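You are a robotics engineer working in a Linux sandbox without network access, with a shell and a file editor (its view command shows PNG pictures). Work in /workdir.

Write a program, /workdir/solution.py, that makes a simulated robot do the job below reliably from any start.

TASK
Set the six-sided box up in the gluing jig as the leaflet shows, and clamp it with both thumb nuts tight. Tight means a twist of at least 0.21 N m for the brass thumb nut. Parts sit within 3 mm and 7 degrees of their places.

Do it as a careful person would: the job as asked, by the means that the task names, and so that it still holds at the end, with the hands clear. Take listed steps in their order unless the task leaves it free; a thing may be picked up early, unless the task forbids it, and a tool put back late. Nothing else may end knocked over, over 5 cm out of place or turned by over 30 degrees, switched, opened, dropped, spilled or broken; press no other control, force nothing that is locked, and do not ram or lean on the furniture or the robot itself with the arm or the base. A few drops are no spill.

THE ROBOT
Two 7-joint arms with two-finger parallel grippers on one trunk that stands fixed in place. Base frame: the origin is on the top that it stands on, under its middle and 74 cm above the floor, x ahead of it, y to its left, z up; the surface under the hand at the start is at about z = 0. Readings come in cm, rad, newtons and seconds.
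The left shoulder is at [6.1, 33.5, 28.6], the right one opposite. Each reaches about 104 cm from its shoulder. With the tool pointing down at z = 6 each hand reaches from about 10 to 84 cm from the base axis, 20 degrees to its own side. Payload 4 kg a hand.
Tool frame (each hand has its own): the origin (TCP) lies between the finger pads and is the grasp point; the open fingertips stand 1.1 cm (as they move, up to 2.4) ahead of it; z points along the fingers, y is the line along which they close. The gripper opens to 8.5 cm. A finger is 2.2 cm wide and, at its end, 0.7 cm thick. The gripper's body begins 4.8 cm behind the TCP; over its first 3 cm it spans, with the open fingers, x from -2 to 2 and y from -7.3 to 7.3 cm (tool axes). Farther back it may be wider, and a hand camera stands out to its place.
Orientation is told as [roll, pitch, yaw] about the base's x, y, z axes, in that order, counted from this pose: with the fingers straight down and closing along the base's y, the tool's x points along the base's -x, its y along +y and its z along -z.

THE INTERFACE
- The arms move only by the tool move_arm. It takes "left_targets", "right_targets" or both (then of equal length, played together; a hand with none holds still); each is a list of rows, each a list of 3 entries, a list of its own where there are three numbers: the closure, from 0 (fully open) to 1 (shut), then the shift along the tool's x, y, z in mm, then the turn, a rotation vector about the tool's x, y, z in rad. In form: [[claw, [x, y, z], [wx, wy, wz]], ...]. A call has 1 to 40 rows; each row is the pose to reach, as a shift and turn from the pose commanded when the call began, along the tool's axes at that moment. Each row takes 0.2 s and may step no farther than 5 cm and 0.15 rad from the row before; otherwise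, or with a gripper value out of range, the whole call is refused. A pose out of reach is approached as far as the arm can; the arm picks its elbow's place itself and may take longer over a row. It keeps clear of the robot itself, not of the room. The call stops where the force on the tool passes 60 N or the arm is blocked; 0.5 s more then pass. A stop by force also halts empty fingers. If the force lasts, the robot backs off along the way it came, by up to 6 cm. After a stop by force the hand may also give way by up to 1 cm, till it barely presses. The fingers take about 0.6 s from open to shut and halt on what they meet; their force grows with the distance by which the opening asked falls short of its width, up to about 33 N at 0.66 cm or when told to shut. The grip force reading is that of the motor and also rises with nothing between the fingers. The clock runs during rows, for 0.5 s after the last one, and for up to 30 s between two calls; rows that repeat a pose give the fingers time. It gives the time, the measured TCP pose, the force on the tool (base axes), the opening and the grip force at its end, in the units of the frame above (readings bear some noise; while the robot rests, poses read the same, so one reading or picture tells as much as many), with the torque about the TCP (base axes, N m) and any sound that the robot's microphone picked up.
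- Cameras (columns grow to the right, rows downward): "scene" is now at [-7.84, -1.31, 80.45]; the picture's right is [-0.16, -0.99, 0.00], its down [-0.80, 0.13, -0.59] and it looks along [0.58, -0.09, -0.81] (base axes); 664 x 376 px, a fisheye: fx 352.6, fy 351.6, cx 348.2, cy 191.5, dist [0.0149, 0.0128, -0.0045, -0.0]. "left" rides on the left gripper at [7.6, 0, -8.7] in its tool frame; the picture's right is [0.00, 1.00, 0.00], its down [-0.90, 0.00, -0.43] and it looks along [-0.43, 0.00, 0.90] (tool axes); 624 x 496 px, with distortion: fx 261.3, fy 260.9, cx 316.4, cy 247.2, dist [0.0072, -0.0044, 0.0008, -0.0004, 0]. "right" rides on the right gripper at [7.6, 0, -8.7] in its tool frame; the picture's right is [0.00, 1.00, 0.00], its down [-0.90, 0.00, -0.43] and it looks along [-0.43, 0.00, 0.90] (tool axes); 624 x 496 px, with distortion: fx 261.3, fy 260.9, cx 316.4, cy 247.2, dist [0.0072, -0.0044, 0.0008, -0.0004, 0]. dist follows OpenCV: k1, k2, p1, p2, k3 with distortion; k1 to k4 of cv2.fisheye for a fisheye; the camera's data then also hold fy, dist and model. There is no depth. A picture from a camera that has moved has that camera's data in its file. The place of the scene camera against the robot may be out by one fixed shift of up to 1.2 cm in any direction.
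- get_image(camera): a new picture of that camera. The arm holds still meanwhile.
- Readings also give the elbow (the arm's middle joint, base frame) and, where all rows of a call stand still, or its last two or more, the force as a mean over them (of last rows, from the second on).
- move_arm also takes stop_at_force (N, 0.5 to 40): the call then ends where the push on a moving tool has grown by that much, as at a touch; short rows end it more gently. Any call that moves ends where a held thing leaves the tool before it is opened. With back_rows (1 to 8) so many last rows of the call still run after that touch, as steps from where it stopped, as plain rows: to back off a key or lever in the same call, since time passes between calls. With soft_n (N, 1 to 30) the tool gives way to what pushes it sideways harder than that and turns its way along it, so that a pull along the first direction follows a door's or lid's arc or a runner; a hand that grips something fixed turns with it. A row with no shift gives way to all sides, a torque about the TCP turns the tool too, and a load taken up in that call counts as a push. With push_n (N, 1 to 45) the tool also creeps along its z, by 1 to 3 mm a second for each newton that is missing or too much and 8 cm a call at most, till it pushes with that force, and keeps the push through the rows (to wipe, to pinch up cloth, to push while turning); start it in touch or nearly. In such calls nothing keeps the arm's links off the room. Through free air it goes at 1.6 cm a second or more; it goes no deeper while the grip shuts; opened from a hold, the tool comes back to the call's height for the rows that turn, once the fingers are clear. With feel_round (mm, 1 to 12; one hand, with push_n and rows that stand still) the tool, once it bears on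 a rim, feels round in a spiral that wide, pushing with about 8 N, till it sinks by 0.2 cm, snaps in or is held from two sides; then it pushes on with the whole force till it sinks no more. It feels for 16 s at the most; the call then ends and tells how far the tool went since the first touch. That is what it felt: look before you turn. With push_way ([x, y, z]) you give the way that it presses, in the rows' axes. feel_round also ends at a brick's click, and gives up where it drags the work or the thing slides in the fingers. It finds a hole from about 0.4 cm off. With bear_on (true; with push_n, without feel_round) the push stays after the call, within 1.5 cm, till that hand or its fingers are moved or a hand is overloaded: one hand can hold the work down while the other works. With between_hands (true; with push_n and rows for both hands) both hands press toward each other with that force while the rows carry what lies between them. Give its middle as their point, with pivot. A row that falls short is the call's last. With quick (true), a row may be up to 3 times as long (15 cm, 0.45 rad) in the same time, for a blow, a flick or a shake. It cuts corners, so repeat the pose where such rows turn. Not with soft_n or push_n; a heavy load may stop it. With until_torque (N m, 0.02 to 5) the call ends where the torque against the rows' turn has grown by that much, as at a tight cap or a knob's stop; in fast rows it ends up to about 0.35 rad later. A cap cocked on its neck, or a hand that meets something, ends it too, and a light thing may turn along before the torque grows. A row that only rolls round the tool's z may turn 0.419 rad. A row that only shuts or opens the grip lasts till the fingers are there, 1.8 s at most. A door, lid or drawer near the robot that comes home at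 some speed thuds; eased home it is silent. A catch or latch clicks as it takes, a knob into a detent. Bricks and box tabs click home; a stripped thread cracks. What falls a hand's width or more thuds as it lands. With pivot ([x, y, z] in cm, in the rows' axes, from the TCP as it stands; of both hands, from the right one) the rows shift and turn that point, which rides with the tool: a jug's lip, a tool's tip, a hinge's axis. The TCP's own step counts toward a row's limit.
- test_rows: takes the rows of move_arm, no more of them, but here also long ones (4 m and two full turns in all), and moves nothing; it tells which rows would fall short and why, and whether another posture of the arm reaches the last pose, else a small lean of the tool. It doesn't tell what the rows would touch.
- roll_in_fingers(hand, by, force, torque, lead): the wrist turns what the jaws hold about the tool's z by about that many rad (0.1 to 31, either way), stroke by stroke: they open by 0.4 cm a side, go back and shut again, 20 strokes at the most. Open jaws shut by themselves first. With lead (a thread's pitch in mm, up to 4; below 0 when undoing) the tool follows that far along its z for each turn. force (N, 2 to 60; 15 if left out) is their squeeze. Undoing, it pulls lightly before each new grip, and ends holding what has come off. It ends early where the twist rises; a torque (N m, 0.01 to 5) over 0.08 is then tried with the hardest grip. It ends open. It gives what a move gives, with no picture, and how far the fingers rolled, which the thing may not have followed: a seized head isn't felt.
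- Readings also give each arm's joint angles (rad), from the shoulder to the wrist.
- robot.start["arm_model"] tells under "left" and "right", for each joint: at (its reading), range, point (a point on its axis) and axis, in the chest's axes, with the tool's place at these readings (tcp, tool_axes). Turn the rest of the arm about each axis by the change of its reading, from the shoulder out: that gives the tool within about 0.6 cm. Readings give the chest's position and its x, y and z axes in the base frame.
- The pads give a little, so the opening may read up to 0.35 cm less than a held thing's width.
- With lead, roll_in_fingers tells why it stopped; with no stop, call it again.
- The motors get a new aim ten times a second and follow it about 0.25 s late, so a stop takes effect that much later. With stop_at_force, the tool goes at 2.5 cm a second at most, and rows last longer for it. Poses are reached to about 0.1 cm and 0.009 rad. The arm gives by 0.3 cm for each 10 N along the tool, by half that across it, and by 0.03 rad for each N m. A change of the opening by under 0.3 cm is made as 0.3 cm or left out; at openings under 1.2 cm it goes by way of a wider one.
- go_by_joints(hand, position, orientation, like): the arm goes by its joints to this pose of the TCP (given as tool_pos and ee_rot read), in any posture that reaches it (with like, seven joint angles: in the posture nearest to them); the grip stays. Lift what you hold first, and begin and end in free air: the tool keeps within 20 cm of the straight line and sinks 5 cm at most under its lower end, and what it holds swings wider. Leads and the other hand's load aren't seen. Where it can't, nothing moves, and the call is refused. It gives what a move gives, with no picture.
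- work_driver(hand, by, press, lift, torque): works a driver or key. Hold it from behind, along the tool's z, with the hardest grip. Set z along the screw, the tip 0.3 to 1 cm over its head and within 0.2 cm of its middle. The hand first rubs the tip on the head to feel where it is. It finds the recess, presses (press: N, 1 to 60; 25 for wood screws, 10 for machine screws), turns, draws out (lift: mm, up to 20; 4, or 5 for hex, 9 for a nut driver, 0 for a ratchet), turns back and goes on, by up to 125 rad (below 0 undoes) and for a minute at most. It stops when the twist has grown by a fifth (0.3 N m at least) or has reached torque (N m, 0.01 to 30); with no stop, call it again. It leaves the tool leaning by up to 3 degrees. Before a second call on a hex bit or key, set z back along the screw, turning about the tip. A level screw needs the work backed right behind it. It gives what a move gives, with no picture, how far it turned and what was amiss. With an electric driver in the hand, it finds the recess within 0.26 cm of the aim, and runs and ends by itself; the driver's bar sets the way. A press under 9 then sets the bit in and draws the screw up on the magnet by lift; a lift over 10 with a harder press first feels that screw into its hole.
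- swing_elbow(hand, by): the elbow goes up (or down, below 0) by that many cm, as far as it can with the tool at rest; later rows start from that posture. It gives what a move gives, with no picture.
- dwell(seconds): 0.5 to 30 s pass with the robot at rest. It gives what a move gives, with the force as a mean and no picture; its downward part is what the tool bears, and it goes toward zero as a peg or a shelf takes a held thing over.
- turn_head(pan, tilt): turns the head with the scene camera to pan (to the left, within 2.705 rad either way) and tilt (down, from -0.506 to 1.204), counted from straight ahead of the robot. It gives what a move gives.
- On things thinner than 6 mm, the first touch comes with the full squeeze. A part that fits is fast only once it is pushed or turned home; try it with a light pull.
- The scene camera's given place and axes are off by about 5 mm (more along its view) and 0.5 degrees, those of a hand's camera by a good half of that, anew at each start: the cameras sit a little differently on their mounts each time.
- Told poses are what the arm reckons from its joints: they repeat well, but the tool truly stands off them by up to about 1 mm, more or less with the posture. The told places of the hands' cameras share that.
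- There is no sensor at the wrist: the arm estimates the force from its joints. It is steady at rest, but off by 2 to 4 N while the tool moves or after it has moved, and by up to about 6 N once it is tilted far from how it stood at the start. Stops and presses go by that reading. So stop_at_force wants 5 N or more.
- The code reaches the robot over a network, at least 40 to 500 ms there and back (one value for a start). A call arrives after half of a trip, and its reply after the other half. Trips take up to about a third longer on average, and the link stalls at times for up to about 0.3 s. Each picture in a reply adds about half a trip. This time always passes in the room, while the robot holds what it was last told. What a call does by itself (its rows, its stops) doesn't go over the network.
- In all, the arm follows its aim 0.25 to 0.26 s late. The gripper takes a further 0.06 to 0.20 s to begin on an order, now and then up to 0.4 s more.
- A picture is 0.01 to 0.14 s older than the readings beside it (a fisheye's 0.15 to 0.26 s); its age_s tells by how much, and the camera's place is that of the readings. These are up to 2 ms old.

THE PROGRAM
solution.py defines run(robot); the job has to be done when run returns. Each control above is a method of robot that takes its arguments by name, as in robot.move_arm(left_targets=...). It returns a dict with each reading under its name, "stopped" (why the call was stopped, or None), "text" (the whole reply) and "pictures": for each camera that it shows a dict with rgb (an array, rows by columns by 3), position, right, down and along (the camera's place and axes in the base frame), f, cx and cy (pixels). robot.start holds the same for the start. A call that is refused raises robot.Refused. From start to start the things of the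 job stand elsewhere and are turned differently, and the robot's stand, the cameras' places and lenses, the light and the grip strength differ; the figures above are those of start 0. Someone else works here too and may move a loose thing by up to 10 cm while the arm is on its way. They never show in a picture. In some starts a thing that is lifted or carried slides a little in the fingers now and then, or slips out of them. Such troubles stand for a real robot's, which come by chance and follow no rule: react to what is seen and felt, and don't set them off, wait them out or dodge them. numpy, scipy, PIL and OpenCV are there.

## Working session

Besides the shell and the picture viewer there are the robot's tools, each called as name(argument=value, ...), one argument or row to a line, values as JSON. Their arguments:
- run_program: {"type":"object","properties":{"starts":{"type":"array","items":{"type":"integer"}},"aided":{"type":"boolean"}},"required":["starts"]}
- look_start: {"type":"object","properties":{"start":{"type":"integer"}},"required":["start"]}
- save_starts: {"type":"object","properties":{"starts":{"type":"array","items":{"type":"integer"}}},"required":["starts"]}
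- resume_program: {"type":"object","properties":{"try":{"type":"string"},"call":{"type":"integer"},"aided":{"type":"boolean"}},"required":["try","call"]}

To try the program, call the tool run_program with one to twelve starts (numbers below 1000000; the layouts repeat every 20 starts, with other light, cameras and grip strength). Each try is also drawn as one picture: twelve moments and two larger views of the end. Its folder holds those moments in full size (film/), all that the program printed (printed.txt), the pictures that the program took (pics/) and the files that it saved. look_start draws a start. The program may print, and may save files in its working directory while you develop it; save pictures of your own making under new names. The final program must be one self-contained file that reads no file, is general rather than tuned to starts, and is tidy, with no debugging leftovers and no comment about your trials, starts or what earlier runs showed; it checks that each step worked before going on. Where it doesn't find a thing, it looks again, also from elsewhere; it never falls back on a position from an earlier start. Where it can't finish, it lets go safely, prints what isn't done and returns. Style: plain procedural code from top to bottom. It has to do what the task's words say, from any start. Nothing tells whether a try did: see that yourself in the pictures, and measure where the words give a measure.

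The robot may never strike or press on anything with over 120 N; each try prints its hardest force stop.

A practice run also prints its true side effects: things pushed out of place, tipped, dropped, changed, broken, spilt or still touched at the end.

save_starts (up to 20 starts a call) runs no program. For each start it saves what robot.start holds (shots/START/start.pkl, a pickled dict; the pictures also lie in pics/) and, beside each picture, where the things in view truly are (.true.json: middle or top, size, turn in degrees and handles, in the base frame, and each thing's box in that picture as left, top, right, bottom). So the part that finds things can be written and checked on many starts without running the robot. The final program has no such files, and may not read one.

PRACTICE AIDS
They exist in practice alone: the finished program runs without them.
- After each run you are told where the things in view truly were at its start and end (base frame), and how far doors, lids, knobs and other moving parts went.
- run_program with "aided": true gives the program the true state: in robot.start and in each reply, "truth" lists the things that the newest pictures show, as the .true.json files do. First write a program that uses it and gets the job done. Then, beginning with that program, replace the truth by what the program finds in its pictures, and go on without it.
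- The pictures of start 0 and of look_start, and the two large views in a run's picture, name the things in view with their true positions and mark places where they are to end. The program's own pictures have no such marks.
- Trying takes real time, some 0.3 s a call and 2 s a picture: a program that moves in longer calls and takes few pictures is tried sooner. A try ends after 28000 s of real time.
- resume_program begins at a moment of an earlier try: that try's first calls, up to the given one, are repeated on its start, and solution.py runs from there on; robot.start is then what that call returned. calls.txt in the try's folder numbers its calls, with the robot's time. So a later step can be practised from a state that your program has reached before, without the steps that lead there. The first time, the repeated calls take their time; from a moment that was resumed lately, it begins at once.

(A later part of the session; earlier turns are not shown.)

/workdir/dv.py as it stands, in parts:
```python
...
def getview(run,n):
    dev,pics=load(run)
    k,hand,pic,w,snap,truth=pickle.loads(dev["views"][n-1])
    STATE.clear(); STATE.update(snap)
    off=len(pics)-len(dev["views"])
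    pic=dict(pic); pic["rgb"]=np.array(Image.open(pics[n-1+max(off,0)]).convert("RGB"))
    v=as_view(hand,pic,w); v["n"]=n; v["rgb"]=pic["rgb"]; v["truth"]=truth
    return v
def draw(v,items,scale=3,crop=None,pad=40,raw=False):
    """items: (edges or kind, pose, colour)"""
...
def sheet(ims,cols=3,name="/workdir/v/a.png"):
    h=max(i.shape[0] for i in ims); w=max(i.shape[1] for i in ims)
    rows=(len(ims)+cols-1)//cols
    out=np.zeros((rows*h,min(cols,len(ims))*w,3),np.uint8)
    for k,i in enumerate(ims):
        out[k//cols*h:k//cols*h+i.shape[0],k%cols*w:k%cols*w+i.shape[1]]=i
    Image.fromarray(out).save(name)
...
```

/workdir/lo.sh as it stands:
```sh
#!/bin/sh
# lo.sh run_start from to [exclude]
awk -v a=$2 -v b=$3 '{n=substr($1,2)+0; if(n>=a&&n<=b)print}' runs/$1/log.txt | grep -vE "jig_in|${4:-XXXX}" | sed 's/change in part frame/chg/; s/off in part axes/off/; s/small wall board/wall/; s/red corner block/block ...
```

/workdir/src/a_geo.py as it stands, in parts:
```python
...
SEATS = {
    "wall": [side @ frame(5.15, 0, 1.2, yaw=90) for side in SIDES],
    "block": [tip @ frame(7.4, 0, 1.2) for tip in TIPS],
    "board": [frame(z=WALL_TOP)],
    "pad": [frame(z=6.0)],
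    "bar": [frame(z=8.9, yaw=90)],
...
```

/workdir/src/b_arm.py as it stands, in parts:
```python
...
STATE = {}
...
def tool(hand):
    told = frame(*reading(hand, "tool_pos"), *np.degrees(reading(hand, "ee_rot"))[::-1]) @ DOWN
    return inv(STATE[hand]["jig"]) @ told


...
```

run_program(
  starts=[40,41,42,43,44,45,46,47,48,49,50,51],
  aided=true,
)

```text
start 40: the program ran to its end; ended at 1512 s after 635 calls; force stops 0; side effects: none; picture: runs/016_start40/film.png
truly, at the start (base frame, cm): small wall board middle [31.0, 13.5, 2.9], turned -90.0 degrees; small wall board middle [34.6, 13.5, 2.9], turned -90.0 degrees; small wall board middle [38.2, 13.5, 2.9], turned -90.0 degrees; small wall board middle [41.8, 13.5, 2.9], turned -90.0 degrees; small wall board middle [45.4, 13.5, 2.9], turned -90.0 degrees; small wall board middle [49.0, 13.5, 2.9], turned -90.0 degrees; red corner block middle [19.4, -4.8, 2.8], turned -33.0 degrees; red corner block middle [37.0, -46.7, 2.8], turned 114.0 degrees; red corner block middle [29.1, -27.5, 2.8], turned 129.0 degrees; red corner block middle [25.4, -1.6, 2.8], turned -174.0 degrees; red corner block middle [25.5, -44.2, 2.8], turned 141.0 degrees; red corner block middle [23.4, -19.6, 2.8], turned -117.0 degrees; six-sided bottom board middle [33.0, 27.5, 5.9], turned 180.0 degrees; pressing pad middle [49.7, 29.4, 1.5], turned 166.0 degrees; green clamp bar middle [56.5, -42.5, 0.7], turned -54.0 degrees; brass thumb nut middle [40.6, -30.7, 0.9], turned 72.0 degrees
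truly, at the end (base frame, cm): small wall board middle [41.5, -3.4, 3.5], turned -60.0 degrees; small wall board middle [32.5, -3.5, 3.5], turned -120.0 degrees; small wall board middle [37.0, -0.8, 3.5], turned 179.0 degrees; small wall board middle [32.6, -8.6, 3.5], turned 120.0 degrees; small wall board middle [37.0, -11.2, 3.5], turned 0.0 degrees; red corner block middle [43.9, -6.0, 4.0], turned -4.0 degrees; red corner block middle [30.1, -6.1, 4.0], turned 177.0 degrees; red corner block middle [33.6, 0.0, 4.0], turned 122.0 degrees; red corner block middle [40.5, 0.0, 4.0], turned 62.0 degrees; red corner block middle [33.5, -12.0, 4.0], turned -124.0 degrees; red corner block middle [40.5, -12.0, 4.0], turned -57.0 degrees; six-sided bottom board middle [38.9, -7.1, 6.2], turned 1.0 degrees; pressing pad middle [49.5, 29.3, 1.5], turned 167.0 degrees; green clamp bar middle [56.5, -42.5, 0.7], turned -54.0 degrees; brass thumb nut middle [40.6, -30.7, 0.9], turned 72.0 degrees; brass thumb nut middle [39.7, -22.7, 0.9], turned -175.0 degrees
Not done: setting pad 1 in its place and the steps after it.

start 41: the program ran to its end; ended at 1169 s after 516 calls; force stops 0; side effects: none; picture: runs/016_start41/film.png
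truly, at the start (base frame, cm): small wall board middle [26.0, 13.5, 2.9], turned -90.0 degrees; small wall board middle [29.6, 13.5, 2.9], turned -90.0 degrees; small wall board middle [33.2, 13.5, 2.9], turned -90.0 degrees; small wall board middle [36.8, 13.5, 2.9], turned -90.0 degrees; small wall board middle [40.4, 13.5, 2.9], turned -90.0 degrees; small wall board middle [44.0, 13.5, 2.9], turned -90.0 degrees; red corner block middle [35.8, -36.5, 2.8], turned 158.0 degrees; red corner block middle [26.3, -24.1, 2.8], turned 76.0 degrees; red corner block middle [34.9, -51.5, 2.8], turned -111.0 degrees; red corner block middle [38.6, -24.4, 2.8], turned 29.0 degrees; red corner block middle [32.0, -29.7, 2.8], turned -24.0 degrees; red corner block middle [24.5, -37.5, 2.8], turned -3.0 degrees; six-sided bottom board middle [28.0, 27.5, 5.9], turned 180.0 degrees; pressing pad middle [42.4, 29.0, 1.5], turned 177.0 degrees; green clamp bar middle [48.5, -45.2, 0.7], turned 85.0 degrees; brass thumb nut middle [36.6, -42.2, 0.9], turned -96.0 degrees
truly, at the end (base frame, cm): small wall board middle [32.0, -11.2, 3.5], turned 1.0 degrees; small wall board middle [27.5, -8.5, 3.6], turned -59.0 degrees; small wall board middle [32.0, -0.8, 3.5], turned 180.0 degrees; small wall board middle [36.5, -8.6, 3.5], turned -120.0 degrees; small wall board middle [27.5, -3.4, 3.5], turned -119.0 degrees; red corner block middle [35.5, 0.0, 4.0], turned 60.0 degrees; red corner block middle [28.6, -12.0, 4.0], turned -122.0 degrees; red corner block middle [38.9, -6.0, 4.0], turned 0.0 degrees; red corner block middle [28.5, 0.0, 4.0], turned 119.0 degrees; red corner block middle [25.1, -6.0, 4.0], turned 179.0 degrees; red corner block middle [35.5, -12.0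, 4.0], turned -59.0 degrees; six-sided bottom board middle [32.2, -5.9, 6.3], turned 31.0 degrees; pressing pad middle [42.4, 29.0, 1.5], turned 177.0 degrees; green clamp bar middle [48.5, -45.2, 0.7], turned 85.0 degrees; brass thumb nut middle [36.6, -42.2, 0.9], turned -96.0 degrees; brass thumb nut middle [13.7, -18.4, 0.9], turned -43.0 degrees
Not done: setting board 1 in its place and the steps after it.

start 42: the program ran to its end; ended at 1577 s after 511 calls; force stops 0; side effects: none; picture: runs/016_start42/film.png
truly, at the start (base frame, cm): small wall board middle [31.0, 18.5, 2.9], turned -90.0 degrees; small wall board middle [34.6, 18.5, 2.9], turned -90.0 degrees; small wall board middle [38.2, 18.5, 2.9], turned -90.0 degrees; small wall board middle [41.8, 18.5, 2.9], turned -90.0 degrees; small wall board middle [45.4, 18.5, 2.9], turned -90.0 degrees; small wall board middle [49.0, 18.5, 2.9], turned -90.0 degrees; red corner block middle [27.0, -38.8, 2.8], turned -85.0 degrees; red corner block middle [33.7, -41.8, 2.8], turned -124.0 degrees; red corner block middle [23.6, -11.8, 2.8], turned -93.0 degrees; red corner block middle [29.7, -32.5, 2.8], turned 176.0 degrees; red corner block middle [38.6, -48.3, 2.8], turned -73.0 degrees; red corner block middle [20.1, -22.2, 2.8], turned -145.0 degrees; six-sided bottom board middle [33.0, 32.5, 5.9], turned 180.0 degrees; pressing pad middle [46.4, 31.8, 1.5], turned -116.0 degrees; green clamp bar middle [55.0, -32.4, 0.7], turned -25.0 degrees; brass thumb nut middle [38.3, -34.4, 0.9], turned 101.0 degrees
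truly, at the end (base frame, cm): small wall board middle [32.4, 1.6, 3.5], turned -120.0 degrees; small wall board middle [41.5, -3.6, 3.5], turned -120.0 degrees; small wall board middle [32.4, -3.6, 3.5], turned 120.0 degrees; small wall board middle [37.0, -6.1, 3.5], turned 0.0 degrees; red corner block middle [40.5, -7.0, 4.0], turned -62.0 degrees; red corner block middle [33.5, -7.0, 4.0], turned -117.0 degrees; red corner block middle [30.1, -1.0, 4.0], turned 180.0 degrees; red corner block middle [40.5, 5.0, 4.0], turned 62.0 degrees; red corner block middle [43.9, -1.0, 4.0], turned 0.0 degrees; red corner block middle [33.5, 5.0, 4.0], turned 118.0 degrees; six-sided bottom board middle [37.1, -1.0, 5.9], turned 30.0 degrees; pressing pad middle [37.0, -1.0, 7.5], turned -150.0 degrees; green clamp bar middle [37.0, -1.0, 9.6], turned 90.0 degrees; brass thumb nut middle [37.0, -10.8, 11.1], turned -173.0 degrees; brass thumb nut middle [37.0, 8.8, 11.1], turned -71.0 degrees; brass spacer middle [31.5, 49.6, 1.9], turned -90.0 degrees
The box is set up and both nuts are tight.

start 43: the program ran to its end; ended at 1734 s after 521 calls; force stops 0; side effects: none; picture: runs/016_start43/film.png
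truly, at the start (base frame, cm): small wall board middle [31.0, 18.5, 2.9], turned -90.0 degrees; small wall board middle [34.6, 18.5, 2.9], turned -90.0 degrees; small wall board middle [38.2, 18.5, 2.9], turned -90.0 degrees; small wall board middle [41.8, 18.5, 2.9], turned -90.0 degrees; small wall board middle [45.4, 18.5, 2.9], turned -90.0 degrees; small wall board middle [49.0, 18.5, 2.9], turned -90.0 degrees; red corner block middle [41.7, -29.9, 2.8], turned 99.0 degrees; red corner block middle [21.8, -1.0, 2.8], turned -54.0 degrees; red corner block middle [23.9, -9.6, 2.8], turned -156.0 degrees; red corner block middle [12.1, -23.3, 2.8], turned -134.0 degrees; red corner block middle [48.6, -26.6, 2.8], turned 56.0 degrees; red corner block middle [50.9, -48.5, 2.8], turned 146.0 degrees; six-sided bottom board middle [33.0, 32.5, 5.9], turned 180.0 degrees; pressing pad middle [48.9, 31.8, 1.5], turned -31.0 degrees; green clamp bar middle [37.0, -40.8, 0.7], turned 178.0 degrees; brass thumb nut middle [34.4, -28.0, 0.9], turned -154.0 degrees
truly, at the end (base frame, cm): small wall board middle [32.6, 1.6, 3.4], turned -120.0 degrees; small wall board middle [32.5, -3.6, 3.4], turned 120.0 degrees; small wall board middle [37.0, -6.1, 3.4], turned 0.0 degrees; small wall board middle [41.5, -3.6, 3.4], turned -121.0 degrees; red corner block middle [40.5, 5.0, 4.0], turned 60.0 degrees; red corner block middle [33.5, -7.0, 4.0], turned -119.0 degrees; red corner block middle [30.1, -1.0, 4.0], turned 179.0 degrees; red corner block middle [40.5, -7.0, 4.0], turned -60.0 degrees; red corner block middle [43.9, -1.0, 4.0], turned 0.0 degrees; red corner block middle [33.6, 5.0, 4.0], turned 120.0 degrees; six-sided bottom board middle [37.1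, -1.0, 5.8], turned 30.0 degrees; pressing pad middle [37.0, -1.0, 7.4], turned -90.0 degrees; green clamp bar middle [37.0, -1.0, 9.6], turned -90.0 degrees; brass thumb nut middle [37.0, -10.8, 11.1], turned -89.0 degrees; brass thumb nut middle [37.0, 8.8, 11.1], turned 4.0 degrees; brass spacer middle [31.5, 49.6, 1.9], turned -90.0 degrees
The box is set up and both nuts are tight.

start 44: the program ran to its end; ended at 957 s after 451 calls; force stops 0; side effects: none; picture: runs/016_start44/film.png
truly, at the start (base frame, cm): small wall board middle [26.0, 28.5, 2.9], turned -90.0 degrees; small wall board middle [29.6, 28.5, 2.9], turned -90.0 degrees; small wall board middle [33.2, 28.5, 2.9], turned -90.0 degrees; small wall board middle [36.8, 28.5, 2.9], turned -90.0 degrees; small wall board middle [40.4, 28.5, 2.9], turned -90.0 degrees; small wall board middle [44.0, 28.5, 2.9], turned -90.0 degrees; red corner block middle [19.6, -27.8, 2.8], turned -176.0 degrees; red corner block middle [29.6, -19.5, 2.8], turned 156.0 degrees; red corner block middle [19.2, -9.0, 2.8], turned 103.0 degrees; red corner block middle [27.7, -8.2, 2.8], turned 129.0 degrees; red corner block middle [34.4, -13.3, 2.8], turned -9.0 degrees; red corner block middle [45.5, -26.6, 2.8], turned -85.0 degrees; six-sided bottom board middle [28.0, 42.5, 5.9], turned 180.0 degrees; pressing pad middle [49.3, 42.8, 1.5], turned 5.0 degrees; green clamp bar middle [51.4, -19.7, 0.7], turned -2.0 degrees; brass thumb nut middle [50.1, -36.8, 0.9], turned -147.0 degrees
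truly, at the end (base frame, cm): small wall board middle [32.0, 3.8, 3.4], turned 1.0 degrees; small wall board middle [36.5, 6.4, 3.4], turned 60.0 degrees; small wall board middle [36.4, 11.6, 3.4], turned -60.0 degrees; small wall board middle [27.5, 11.6, 3.4], turned -120.0 degrees; small wall board middle [27.5, 6.4, 3.4], turned -60.0 degrees; red corner block middle [28.5, 3.0, 4.0], turned -119.0 degrees; red corner block middle [28.5, 15.0, 4.0], turned 120.0 degrees; red corner block middle [35.4, 3.0, 4.0], turned -60.0 degrees; red corner block middle [25.1, 8.9, 4.0], turned 179.0 degrees; red corner block middle [35.5, 14.9, 4.0], turned 60.0 degrees; red corner block middle [38.9, 9.0, 4.0], turned 0.0 degrees; six-sided bottom board middle [31.9, 8.9, 5.8], turned 30.0 degrees; pressing pad middle [31.9, 8.9, 7.4], turned -30.0 degrees; green clamp bar middle [51.4, -19.6, 0.7], turned -3.0 degrees; brass thumb nut middle [50.8, -45.0, 0.9], turned -144.0 degrees; brass thumb nut middle [22.6, -21.1, 0.9], turned -108.0 degrees
Not done: setting bar 1 in its place and the steps after it.

start 45: the program ran to its end; ended at 1572 s after 575 calls; force stops 0; side effects: none; picture: runs/016_start45/film.png
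truly, at the start (base frame, cm): small wall board middle [31.0, 28.5, 2.9], turned -90.0 degrees; small wall board middle [34.6, 28.5, 2.9], turned -90.0 degrees; small wall board middle [38.2, 28.5, 2.9], turned -90.0 degrees; small wall board middle [41.8, 28.5, 2.9], turned -90.0 degrees; small wall board middle [45.4, 28.5, 2.9], turned -90.0 degrees; small wall board middle [49.0, 28.5, 2.9], turned -90.0 degrees; red corner block middle [40.8, -5.4, 2.8], turned 72.0 degrees; red corner block middle [31.6, -8.7, 2.8], turned -128.0 degrees; red corner block middle [24.1, 10.4, 2.8], turned -1.0 degrees; red corner block middle [44.2, -11.9, 2.8], turned -173.0 degrees; red corner block middle [38.4, -14.3, 2.8], turned -132.0 degrees; red corner block middle [46.4, -21.0, 2.8], turned 90.0 degrees; six-sided bottom board middle [33.0, 42.5, 5.9], turned 180.0 degrees; pressing pad middle [50.5, 42.4, 1.5], turned -110.0 degrees; green clamp bar middle [63.5, -20.8, 0.7], turned 141.0 degrees; brass thumb nut middle [11.9, -19.5, 0.9], turned -53.0 degrees
truly, at the end (base frame, cm): small wall board middle [41.5, 11.5, 3.5], turned -60.0 degrees; small wall board middle [32.5, 6.4, 3.5], turned -60.0 degrees; small wall board middle [32.5, 11.5, 3.5], turned -120.0 degrees; small wall board middle [37.0, 3.8, 3.5], turned -1.0 degrees; small wall board middle [41.5, 6.4, 3.5], turned -121.0 degrees; small wall board middle [37.0, 14.1, 3.5], turned -1.0 degrees; red corner block middle [40.5, 15.0, 4.0], turned 60.0 degrees; red corner block middle [36.8, -8.4, 1.3], turned -59.0 degrees; red corner block middle [43.9, 9.0, 4.0], turned 0.0 degrees; red corner block middle [33.6, 3.0, 4.0], turned -120.0 degrees; red corner block middle [33.5, 15.0, 4.0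], turned 120.0 degrees; red corner block middle [30.1, 9.0, 4.0], turned 180.0 degrees; six-sided bottom board middle [33.0, 42.5, 5.9], turned 180.0 degrees; pressing pad middle [50.5, 42.4, 1.5], turned -110.0 degrees; green clamp bar middle [63.5, -20.8, 0.7], turned 141.0 degrees; brass thumb nut middle [11.9, -19.5, 0.9], turned -53.0 degrees
Not done: setting block 6 in its place and the steps after it.

start 46: the program ran to its end; ended at 1504 s after 535 calls; force stops 0; side effects: none; picture: runs/016_start46/film.png
truly, at the start (base frame, cm): small wall board middle [31.0, 23.5, 2.9], turned -90.0 degrees; small wall board middle [34.6, 23.5, 2.9], turned -90.0 degrees; small wall board middle [38.2, 23.5, 2.9], turned -90.0 degrees; small wall board middle [41.8, 23.5, 2.9], turned -90.0 degrees; small wall board middle [45.4, 23.5, 2.9], turned -90.0 degrees; small wall board middle [49.0, 23.5, 2.9], turned -90.0 degrees; red corner block middle [30.3, -38.8, 2.8], turned -129.0 degrees; red corner block middle [37.2, -10.8, 2.8], turned 148.0 degrees; red corner block middle [41.3, -28.6, 2.8], turned 5.0 degrees; red corner block middle [14.7, -29.9, 2.8], turned -25.0 degrees; red corner block middle [52.3, -23.3, 2.8], turned 152.0 degrees; red corner block middle [64.0, -24.8, 2.8], turned 69.0 degrees; six-sided bottom board middle [33.0, 37.5, 5.9], turned -180.0 degrees; pressing pad middle [53.7, 37.9, 1.5], turned 176.0 degrees; green clamp bar middle [46.9, -22.0, 0.7], turned -92.0 degrees; brass thumb nut middle [39.4, -43.9, 0.9], turned 43.0 degrees
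truly, at the end (base frame, cm): small wall board middle [41.5, 1.4, 3.4], turned -120.0 degrees; small wall board middle [37.0, -1.2, 3.4], turned 0.0 degrees; small wall board middle [32.5, 1.4, 3.4], turned 120.0 degrees; red corner block middle [33.5, 10.0, 4.0], turned 120.0 degrees; red corner block middle [40.4, 10.0, 4.0], turned 60.0 degrees; red corner block middle [43.9, 4.0, 4.0], turned 0.0 degrees; red corner block middle [40.5, -2.0, 4.0], turned -60.0 degrees; red corner block middle [33.6, -2.0, 4.0], turned -120.0 degrees; red corner block middle [30.1, 4.0, 4.0], turned 180.0 degrees; six-sided bottom board middle [37.0, 4.0, 5.8], turned 30.0 degrees; pressing pad middle [37.0, 4.0, 7.4], turned 150.0 degrees; green clamp bar middle [37.0, 4.0, 9.6], turned -90.0 degrees; brass thumb nut middle [37.0, 13.8, 11.1], turned -90.0 degrees; brass thumb nut middle [37.0, -5.8, 11.1], turned -94.0 degrees; small iron weight middle [41.5, 51.1, 2.2], turned -90.0 degrees; brass spacer middle [31.5, 54.6, 1.9], turned -90.0 degrees
The box is set up and both nuts are tight.

start 47: the program ran to its end; ended at 1191 s after 453 calls; force stops 0; side effects: none; picture: runs/016_start47/film.png
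truly, at the start (base frame, cm): small wall board middle [21.0, 8.5, 2.9], turned -90.0 degrees; small wall board middle [24.6, 8.5, 2.9], turned -90.0 degrees; small wall board middle [28.2, 8.5, 2.9], turned -90.0 degrees; small wall board middle [31.8, 8.5, 2.9], turned -90.0 degrees; small wall board middle [35.4, 8.5, 2.9], turned -90.0 degrees; small wall board middle [39.0, 8.5, 2.9], turned -90.0 degrees; red corner block middle [19.3, -58.9, 2.8], turned 22.0 degrees; red corner block middle [22.8, -27.2, 2.8], turned 143.0 degrees; red corner block middle [32.4, -25.6, 2.8], turned -3.0 degrees; red corner block middle [25.8, -49.2, 2.8], turned 87.0 degrees; red corner block middle [7.5, -11.7, 2.8], turned -105.0 degrees; six-sided bottom board middle [23.0, 22.5, 5.9], turned -180.0 degrees; pressing pad middle [42.5, 22.8, 1.5], turned -100.0 degrees; green clamp bar middle [34.9, -36.4, 0.7], turned -3.0 degrees; brass thumb nut middle [16.7, -43.3, 0.9], turned -103.0 degrees; leaflet middle [52.9, -11.0, 13.3], turned -90.0 degrees
truly, at the end (base frame, cm): small wall board middle [31.5, -8.5, 3.5], turned -60.0 degrees; small wall board middle [27.0, -16.1, 3.5], turned 0.0 degrees; small wall board middle [22.6, -13.6, 3.5], turned -60.0 degrees; small wall board middle [22.5, -8.4, 3.5], turned -120.0 degrees; small wall board middle [27.0, -5.9, 3.5], turned 180.0 degrees; small wall board middle [31.5, -13.5, 3.5], turned -120.0 degrees; red corner block middle [20.1, -11.0, 4.0], turned -180.0 degrees; red corner block middle [23.5, -5.0, 4.0], turned 120.0 degrees; red corner block middle [33.9, -11.0, 4.0], turned 0.0 degrees; red corner block middle [30.5, -5.0, 4.0], turned 60.0 degrees; red corner block middle [7.5, -11.7, 2.8],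 turned -105.0 degrees; red corner block middle [23.6, -17.0, 4.0], turned -120.0 degrees; six-sided bottom board middle [23.0, 22.5, 5.9], turned -180.0 degrees; pressing pad middle [42.5, 22.8, 1.5], turned -100.0 degrees; green clamp bar middle [27.6, -33.5, 0.7], turned -2.0 degrees; brass thumb nut middle [12.7, -54.6, 0.9], turned -158.0 degrees
Not done: setting block 6 in its place and the steps after it.

start 48: the program ran to its end; ended at 2078 s after 736 calls; force stops 0; side effects: none; picture: runs/016_start48/film.png
truly, at the start (base frame, cm): small wall board middle [31.0, 23.5, 2.9], turned -90.0 degrees; small wall board middle [34.6, 23.5, 2.9], turned -90.0 degrees; small wall board middle [38.2, 23.5, 2.9], turned -90.0 degrees; small wall board middle [41.8, 23.5, 2.9], turned -90.0 degrees; small wall board middle [45.4, 23.5, 2.9], turned -90.0 degrees; small wall board middle [49.0, 23.5, 2.9], turned -90.0 degrees; red corner block middle [30.7, -27.2, 2.8], turned -179.0 degrees; red corner block middle [41.9, -39.4, 2.8], turned 75.0 degrees; red corner block middle [25.2, -28.4, 2.8], turned 72.0 degrees; red corner block middle [40.6, -12.4, 2.8], turned -101.0 degrees; red corner block middle [36.3, -21.0, 2.8], turned -17.0 degrees; red corner block middle [39.1, -33.6, 2.8], turned 83.0 degrees; six-sided bottom board middle [33.0, 37.5, 5.9], turned 180.0 degrees; pressing pad middle [48.2, 39.2, 1.5], turned -127.0 degrees; green clamp bar middle [54.3, -32.6, 0.7], turned 129.0 degrees; brass thumb nut middle [27.7, -11.8, 0.9], turned -31.0 degrees
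truly, at the end (base frame, cm): small wall board middle [32.5, 6.5, 3.5], turned -120.0 degrees; small wall board middle [41.5, 6.5, 3.5], turned -60.0 degrees; small wall board middle [37.0, -1.2, 3.5], turned 0.0 degrees; small wall board middle [37.0, 9.1, 3.5], turned 180.0 degrees; small wall board middle [41.5, 1.4, 3.5], turned -120.0 degrees; small wall board middle [32.5, 1.4, 3.5], turned 120.0 degrees; red corner block middle [30.1, 4.0, 4.0], turned -180.0 degrees; red corner block middle [40.5, 10.0, 4.0], turned 60.0 degrees; red corner block middle [33.6, -2.0, 4.0], turned -120.0 degrees; red corner block middle [33.6, 10.0, 4.0], turned 120.0 degrees; red corner block middle [43.9, 4.0, 4.0], turned 0.0 degrees; red corner block middle [44.5, -38.9, 1.3], turned 16.0 degrees; six-sided bottom board middle [33.0, 37.5, 5.9], turned 180.0 degrees; pressing pad middle [48.2, 39.2, 1.5], turned -127.0 degrees; green clamp bar middle [54.3, -32.6, 0.7], turned 129.0 degrees; brass thumb nut middle [27.7, -11.8, 0.9], turned -31.0 degrees
Not done: setting block 6 in its place and the steps after it.

start 49: the program ran to its end; ended at 1191 s after 451 calls; force stops 0; side effects: none; picture: runs/016_start49/film.png
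truly, at the start (base frame, cm): small wall board middle [26.0, 28.5, 2.9], turned -90.0 degrees; small wall board middle [29.6, 28.5, 2.9], turned -90.0 degrees; small wall board middle [33.2, 28.5, 2.9], turned -90.0 degrees; small wall board middle [36.8, 28.5, 2.9], turned -90.0 degrees; small wall board middle [40.4, 28.5, 2.9], turned -90.0 degrees; small wall board middle [44.0, 28.5, 2.9], turned -90.0 degrees; red corner block middle [41.5, -20.9, 2.8], turned -128.0 degrees; red corner block middle [19.4, 4.5, 2.8], turned 130.0 degrees; red corner block middle [29.8, -11.8, 2.8], turned 143.0 degrees; red corner block middle [23.7, -7.1, 2.8], turned 81.0 degrees; red corner block middle [37.1, -13.5, 2.8], turned 73.0 degrees; red corner block middle [37.7, -7.1, 2.8], turned -125.0 degrees; six-sided bottom board middle [28.0, 42.5, 5.9], turned 180.0 degrees; pressing pad middle [37.3, 39.9, 1.5], turned 98.0 degrees; green clamp bar middle [43.2, -29.3, 0.7], turned -171.0 degrees; brass thumb nut middle [26.3, -35.6, 0.9], turned 19.0 degrees
truly, at the end (base frame, cm): small wall board middle [36.5, 6.4, 3.4], turned 60.0 degrees; small wall board middle [32.0, 3.8, 3.4], turned 0.0 degrees; small wall board middle [27.6, 6.4, 3.4], turned -60.0 degrees; red corner block middle [28.6, 15.0, 4.0], turned 120.0 degrees; red corner block middle [35.5, 3.0, 4.0], turned -60.0 degrees; red corner block middle [25.1, 9.0, 4.0], turned 180.0 degrees; red corner block middle [38.9, 9.0, 4.0], turned 0.0 degrees; red corner block middle [35.5, 15.0, 4.0], turned 60.0 degrees; red corner block middle [28.5, 3.0, 4.0], turned -120.0 degrees; six-sided bottom board middle [32.0, 9.0, 5.8], turned 30.0 degrees; pressing pad middle [32.0, 8.9, 7.4], turned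 30.0 degrees; green clamp bar middle [32.0, 9.0, 9.6], turned -90.0 degrees; brass thumb nut middle [32.0, 18.8, 11.8], turned -28.0 degrees; brass thumb nut middle [32.0, -0.8, 11.8], turned -122.0 degrees; small iron weight middle [36.5, 56.1, 2.2], turned -90.0 degrees; grey floor board middle [46.5, 60.0, 6.1], turned 0.0 degrees
Not done: tightening nut 1 and the steps after it.

start 50: the program ran to its end; ended at 1640 s after 682 calls; force stops 0; side effects: none; picture: runs/016_start50/film.png
truly, at the start (base frame, cm): small wall board middle [31.0, 18.5, 2.9], turned -90.0 degrees; small wall board middle [34.6, 18.5, 2.9], turned -90.0 degrees; small wall board middle [38.2, 18.5, 2.9], turned -90.0 degrees; small wall board middle [41.8, 18.5, 2.9], turned -90.0 degrees; small wall board middle [45.4, 18.5, 2.9], turned -90.0 degrees; small wall board middle [49.0, 18.5, 2.9], turned -90.0 degrees; red corner block middle [15.7, -36.0, 2.8], turned 45.0 degrees; red corner block middle [52.7, -30.9, 2.8], turned 146.0 degrees; red corner block middle [27.6, -38.0, 2.8], turned -64.0 degrees; red corner block middle [23.5, -21.9, 2.8], turned -63.0 degrees; red corner block middle [29.2, -15.1, 2.8], turned 88.0 degrees; red corner block middle [29.4, -28.8, 2.8], turned -115.0 degrees; six-sided bottom board middle [33.0, 32.5, 5.9], turned 180.0 degrees; pressing pad middle [57.5, 32.2, 1.5], turned -106.0 degrees; green clamp bar middle [43.3, -25.8, 0.7], turned 112.0 degrees; brass thumb nut middle [17.9, -25.1, 0.9], turned 125.0 degrees
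truly, at the end (base frame, cm): small wall board middle [37.0, -6.2, 3.5], turned 0.0 degrees; small wall board middle [32.6, -3.5, 3.5], turned 120.0 degrees; small wall board middle [37.0, 4.1, 3.5], turned 180.0 degrees; small wall board middle [32.6, 1.6, 3.5], turned -120.0 degrees; red corner block middle [40.5, -7.0, 4.0], turned -57.0 degrees; red corner block middle [40.4, 5.0, 4.0], turned 59.0 degrees; red corner block middle [30.1, -1.0, 4.0], turned 176.0 degrees; red corner block middle [33.5, -7.0, 4.0], turned -123.0 degrees; red corner block middle [43.9, -1.0, 4.0], turned -4.0 degrees; red corner block middle [33.5, 5.0, 4.0], turned 117.0 degrees; six-sided bottom board middle [38.9, -2.5, 6.5], turned 55.0 degrees; pressing pad middle [57.1, 32.3, 1.5], turned -109.0 degrees; green clamp bar middle [43.3, -25.8, 0.7], turned 112.0 degrees; brass thumb nut middle [17.9, -25.1, 0.9], turned 125.0 degrees; brass thumb nut middle [34.8, -43.7, 0.9], turned -102.0 degrees; brass spacer middle [31.5, 49.6, 1.9], turned -90.0 degrees
Not done: setting pad 1 in its place and the steps after it.

start 51: the program ran to its end; ended at 1798 s after 620 calls; force stops 0; side effects: none; picture: runs/016_start51/film.png
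truly, at the start (base frame, cm): small wall board middle [31.0, 28.5, 2.9], turned -90.0 degrees; small wall board middle [34.6, 28.5, 2.9], turned -90.0 degrees; small wall board middle [38.2, 28.5, 2.9], turned -90.0 degrees; small wall board middle [41.8, 28.5, 2.9], turned -90.0 degrees; small wall board middle [45.4, 28.5, 2.9], turned -90.0 degrees; small wall board middle [49.0, 28.5, 2.9], turned -90.0 degrees; red corner block middle [15.7, 10.9, 2.8], turned 90.0 degrees; red corner block middle [49.1, 5.6, 2.8], turned -55.0 degrees; red corner block middle [39.8, -8.8, 2.8], turned -88.0 degrees; red corner block middle [21.3, -36.0, 2.8], turned -50.0 degrees; red corner block middle [24.5, -9.2, 2.8], turned 16.0 degrees; red corner block middle [18.4, -1.9, 2.8], turned -122.0 degrees; six-sided bottom board middle [33.0, 42.5, 5.9], turned -180.0 degrees; pressing pad middle [52.6, 42.6, 1.5], turned 21.0 degrees; green clamp bar middle [46.8, -21.9, 0.7], turned -29.0 degrees; brass thumb nut middle [31.2, -35.6, 0.9], turned 31.0 degrees
truly, at the end (base frame, cm): small wall board middle [37.0, 3.9, 3.5], turned 0.0 degrees; small wall board middle [32.6, 6.4, 3.5], turned -60.0 degrees; small wall board middle [32.6, 11.6, 3.5], turned -120.0 degrees; small wall board middle [41.5, 6.5, 3.5], turned -120.0 degrees; small wall board middle [41.5, 11.5, 3.5], turned -60.0 degrees; small wall board middle [37.0, 14.1, 3.5], turned 0.0 degrees; red corner block middle [30.1, 9.0, 4.0], turned -180.0 degrees; red corner block middle [43.9, 9.0, 4.0], turned 0.0 degrees; red corner block middle [33.6, 15.0, 4.0], turned 120.0 degrees; red corner block middle [54.6, -31.7, 1.3], turned -50.0 degrees; red corner block middle [40.5, 15.0, 4.0], turned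 60.0 degrees; red corner block middle [16.5, 6.0, 1.3], turned -150.0 degrees; six-sided bottom board middle [33.0, 42.5, 5.9], turned -180.0 degrees; pressing pad middle [52.6, 42.6, 1.5], turned 21.0 degrees; green clamp bar middle [46.8, -21.9, 0.7], turned -29.0 degrees; brass thumb nut middle [31.2, -35.6, 0.9], turned 31.0 degrees
Not done: setting block 5 in its place and the steps after it.
```

```bash
cd /workdir; for s in 40 41 42 43 44 45 46 47 48 49 50 51; do echo "== $s picks $(grep -c '\] pick.*True' runs/016_start$s/log.txt) feel $(grep -c feel_for runs/016_start$s/log.txt) lowerF $(grep -c 'lower_into False' runs/016_start$s/log.txt) seatF $(grep -c 'check_seat.*False' runs/016_start$s/log.txt) travelF $(grep -c 'travel FAILED' runs/016_start$s/log.txt) $(tail -1 runs/016_start$s/log.txt)"; ./lo.sh 016_start$s 0 2000 | grep -E "left the tool|pick.*False|look_again NONE|MARK search|insert False" | cut -c1-130 | head -8; done
```

```text
== 40 picks 17 feel 14 lowerF 12 seatF 0 travelF 0 [635 1512s] cpu 88
[409] insert False
[481] insert False
[553] insert False
[625] insert False
== 41 picks 15 feel 3 lowerF 0 seatF 3 travelF 0 [516 1169s] cpu 80
[392] MARK search board
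[431] MARK search board
[473] MARK search board
== 42 picks 18 feel 2 lowerF 0 seatF 0 travelF 0 [511 1577s] cpu 93
== 43 picks 17 feel 2 lowerF 0 seatF 0 travelF 0 [521 1734s] cpu 145
[304] look_again NONE pic 62 sup 0.00 at (-17.10 3.19 -0.00 | 0 0 128.1)
[304] pick right block False width 8.51 part (-16.68 1.85 -0.00 | 0 0 -55.9) grip (-0.71 0.00 5.98 | 0 -10.0 0)
[304] MARK search block
== 44 picks 19 feel 2 lowerF 0 seatF 0 travelF 4 [451 957s] cpu 90
[390] insert False
[407] insert False
[424] insert False
[441] insert False
== 45 picks 11 feel 7 lowerF 2 seatF 0 travelF 0 [575 1572s] cpu 400
[372] mv right (-5.15 -17.57 13.02 | -180.0 9.8 51.8) [0.5, -1.9, -0.7] [0.18, -0.02, -0.18] 0 row 4 the held thing left the tool;
[372] pick right block False width 0.00 part (-5.65 -18.13 -0.00 | 0 0.1 -128.6) grip (-0.71 0.00 5.98 | 0 -10.0 0)
[374] MARK search block
[387] look_again NONE pic 71 sup 0.18 at (-0.24 -17.46 -0.00 | 0.1 -0.1 37.4)
[387] pick right block False width 8.49 part (-1.56 -18.27 -0.00 | 0 0 -147.7) grip (-0.96 0.00 5.91 | 0 -20.0 0)
[387] MARK search block
[391] look_again NONE pic 73 sup 0.29 at (0.26 -17.05 -0.01 | 0.2 -0.1 -149.5)
[391] pick right block False width 8.49 part (1.55 -16.61 -0.00 | 0.2 -0.1 30.7) grip (-0.71 0.00 5.98 | 0 10.0 180.0)
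== 46 picks 18 feel 4 lowerF 0 seatF 0 travelF 0 [535 1504s] cpu 89
== 47 picks 12 feel 6 lowerF 0 seatF 1 travelF 5 [448 1191s] cpu 258
[322] look_again NONE pic 61 sup 0.00 at (-11.29 -48.12 0.00 | 0 0 175.9)
[322] pick right block False width 8.51 part (-9.95 -48.43 0.00 | 0 0 -8.1) grip (-0.71 0.00 5.98 | 0 -10.0 0)
[322] MARK search block
[378] MARK search block
[401] MARK search block
[424] MARK search block
== 48 picks 12 feel 2 lowerF 0 seatF 0 travelF 5 [736 2078s] cpu 433
[235] pick right block False width 8.51 part (4.91 -42.94 -0.00 | -0.1 0.2 75.3) grip (-0.96 0.00 5.91 | 0 20.0 180.0)
[236] pick right block False width 8.51 part (4.91 -42.94 -0.00 | -0.1 0.2 75.3) grip (-0.96 0.00 5.91 | 0 20.0 180.0)
[281] mv right (1.98 -37.54 13.02 | -179.9 -0.2 -96.7) [2.6, 1.5, 1.0] [-0.19, 0.46, -0.28] 0 row 4 the held thing left the tool; 
[281] pick right block False width 0.00 part (2.10 -37.10 -0.00 | 0 0.1 82.5) grip (-0.45 0.00 6.00 | 0 0 0)
[283] MARK search block
[324] look_again NONE pic 68 sup 0.11 at (8.15 -41.28 0.00 | 0 0 11.8)
[324] pick right block False width 8.51 part (6.61 -41.74 0.00 | 0 0 -170.3) grip (-0.96 0.00 5.91 | 0 -20.0 0)
[324] MARK search block
== 49 picks 18 feel 3 lowerF 0 seatF 0 travelF 2 [451 1191s] cpu 98
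[220] pick right block False width 8.50 part (-2.06 -20.93 -0.00 | 0.2 0 -38.7) grip (-0.45 0.00 6.00 | 0 0 180.0)
== 50 picks 18 feel 10 lowerF 9 seatF 12 travelF 2 [680 1640s] cpu 109
[292] pick right block False width 8.51 part (-21.15 -34.63 -0.00 | 0 0 45.1) grip (0.27 -0.00 5.22 | 0 -40.0 180.0)
[293] pick right block False width 8.51 part (-21.15 -34.63 -0.00 | 0 0 45.1) grip (0.39 -0.00 5.10 | 0 -48.0 180.0)
[413] insert False
[484] insert False
[502] mv left (20.42 33.03 10.24 | 179.8 -0.2 -16.6) [-0.2, 3.0, -0.5] [-0.36, -0.23, -0.04] 0 row 4 the held thing left the tool;
[502] pick left pad False width 0.00 part (20.55 32.98 -0.12 | -0.2 0 43.8) grip (0.00 0.00 3.52 | 0 0 120.0)
[504] MARK search pad
[670] insert False
== 51 picks 11 feel 4 lowerF 0 seatF 0 travelF 5 [620 1797s] cpu 350
[273] mv right (-18.40 -10.53 12.90 | -179.9 20.0 58.6) [1.0, -0.6, 0.5] [-0.2, 0.14, 0.08] 0 row 4 the held thing left the tool; 
[273] pick right block False width 0.00 part (-18.89 -11.25 -0.00 | -0.1 0 -121.4) grip (-0.96 0.00 5.91 | 0 -20.0 0)
[275] MARK search block
[306] look_again NONE pic 60 sup 0.24 at (-20.16 -3.21 -0.00 | -0.1 0 125.3)
[306] pick right block False width 8.52 part (-19.67 -4.64 -0.00 | 0 0 -59.8) grip (-0.45 0.00 6.00 | 0 0 0)
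[306] MARK search block
[336] look_again NONE pic 67 sup 0.24 at (-21.17 -2.13 0.00 | -0.1 0 -141.9)
[336] pick right block False width 8.52 part (-20.88 -1.55 -0.00 | 0 0 30.1) grip (-0.50 0.00 5.50 | 0 0 180.0)
```

```bash
cd /workdir && for s in 40 41 50 42; do echo == $s; n=$(grep -m1 "MARK lay_board" runs/016_start$s/log.txt | sed 's/\[//; s/ .*//'); ./lo.sh 016_start$s $n $((n+42)) "spot" | sed '/MARK set_part/,$d;/MARK search/,$d' | cut -c1-150; done
```

```text
== 40
[322] check_seat block True pic 64 sup 0.90 at (3.66 -6.29 1.28 | -0.5 0.1 -60.9) off (-0.12 0.03 0.08 | -0.5 0.1 -0.9)
[322] MARK lay_board
[328] look_again board pic 65 sup 0.55 at (-4.06 33.48 5.90 | 89.4 0 91.8) -> (-4.19 33.49 5.90 | 89.9 -0.1 89.9) moved 0.05 0.1
[334] pick left board True width 0.27 part (-4.22 33.53 5.91 | 89.9 0 90.0) grip (0.00 5.94 0.15 | -90.0 0 0)
[336] TRUE held six-sided bottom board off [0.08 0.02 0.1 ] tilt 52 yaw 30.0
[336] measure_grip right True pic 67 sup 0.75 chg (0.32 -0.03 0.00 | 0 0 0.1)
[345] check_seat board True pic 68 sup 0.58 at (0.06 -0.03 5.67 | -1.1 -0.3 0.3) off (0.06 -0.03 -0.03 | -1.1 -0.3 0.3)
== 41
[365] check_seat block True pic 68 sup 0.95 at (3.70 -6.35 1.20 | -0.4 0.2 -59.9) off (-0.05 0.03 -0.00 | -0.4 0.2 0.1)
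[365] MARK lay_board
[370] look_again board pic 69 sup 0.52 at (-4.13 33.48 5.89 | 89.5 -0.1 91.5) -> (-4.22 33.51 5.88 | 89.9 -0.1 90.0) moved 0.02 0.3
[376] pick left board True width 0.27 part (-4.22 33.49 5.89 | 90.0 0 90.2) grip (0.00 5.94 0.15 | -90.0 0 0)
[378] TRUE held six-sided bottom board off [-0.09 -0.    0.02] tilt 52 yaw 30.0
[378] measure_grip right True pic 71 sup 0.70 chg (0.28 0.01 0.00 | 0 0 0)
[387] check_seat board False pic 72 sup 0.56 at (0.40 -0.06 6.33 | -4.0 -1.4 1.4) off (0.40 -0.06 0.63 | -4.0 -1.4 1.4)
[389] check_seat board False pic 73 sup 0.66 at (0.17 -0.13 6.14 | 2.4 -8.1 -0.3) off (0.17 -0.13 0.44 | 2.4 -8.1 -0.3)
[392] check_seat board False pic 74 sup 0.84 at (0.22 0.08 6.27 | 0.5 -5.6 0.6) off (0.22 0.08 0.57 | 0.5 -5.6 0.6)
[392] MARK lay_board
== 50
[328] check_seat block True pic 67 sup 0.70 at (3.67 -6.43 1.27 | -0.4 -0.2 -60.0) off (0.01 -0.03 0.07 | -0.4 -0.2 0)
[328] MARK lay_board
[334] look_again board pic 68 sup 0.41 at (-3.93 33.17 5.92 | 89.4 0 92.2) -> (-4.02 33.47 5.90 | 89.9 0.1 90.0) moved 0.04 1.0
[340] pick left board True width 0.29 part (-4.06 33.48 5.90 | 89.9 0 91.0) grip (0.00 5.94 0.15 | -90.0 0 0)
[342] TRUE held six-sided bottom board off [-0.01  0.07  0.07] tilt 52 yaw 29.0
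[342] measure_grip right True pic 70 sup 0.95 chg (0.50 -0.11 -0.00 | 0 0 0.1)
[351] check_seat board True pic 71 sup 0.61 at (0.07 0.02 5.65 | -1.6 -1.2 0.9) off (0.07 0.02 -0.05 | -1.6 -1.2 0.9)
== 42
[334] check_seat block True pic 66 sup 0.73 at (3.73 -6.38 1.27 | -0.1 -0.3 -60.3) off (-0.01 0.04 0.07 | -0.1 -0.3 -0.3)
[334] MARK lay_board
[339] look_again board pic 67 sup 0.57 at (-4.02 33.44 5.90 | 89.5 0 91.8) -> (-4.15 33.46 5.90 | 90.0 -0.1 89.9) moved 0.06 0.2
[345] pick left board True width 0.27 part (-4.18 33.51 5.91 | 90.0 0 90.0) grip (0.00 5.94 0.15 | -90.0 0 0)
[347] TRUE held six-sided bottom board off [-0.02 -0.14  0.03] tilt 52 yaw 30.0
[347] measure_grip right True pic 69 sup 0.83 chg (0.00 0.00 0.00 | 0 0 0)
[356] check_seat board True pic 70 sup 0.94 at (0.25 0.08 5.91 | -0.1 -2.5 -0.1) off (0.25 0.08 0.21 | -0.1 -2.5 -0.1)
```

```bash
cd /workdir && cat > x.py <<'E'
from dv import *
ims=[]
for s,n in ((40,67),(41,71),(50,70),(42,69)):
    v=getview(f"runs/016_start{s}",n); L=STATE["left"]["load"]
    ims.append(draw(v,[("board",tool("left")@L["grip"],G)],scale=2,pad=60))
for s,n in ((40,68),(41,74),(50,71),(42,70)):
    v=getview(f"runs/016_start{s}",n)
    ims.append(draw(v,[("board",SEATS["board"][0],G)],scale=2,pad=50))
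sheet(ims,4)
E
python3 x.py
```

```text
(no output)
```

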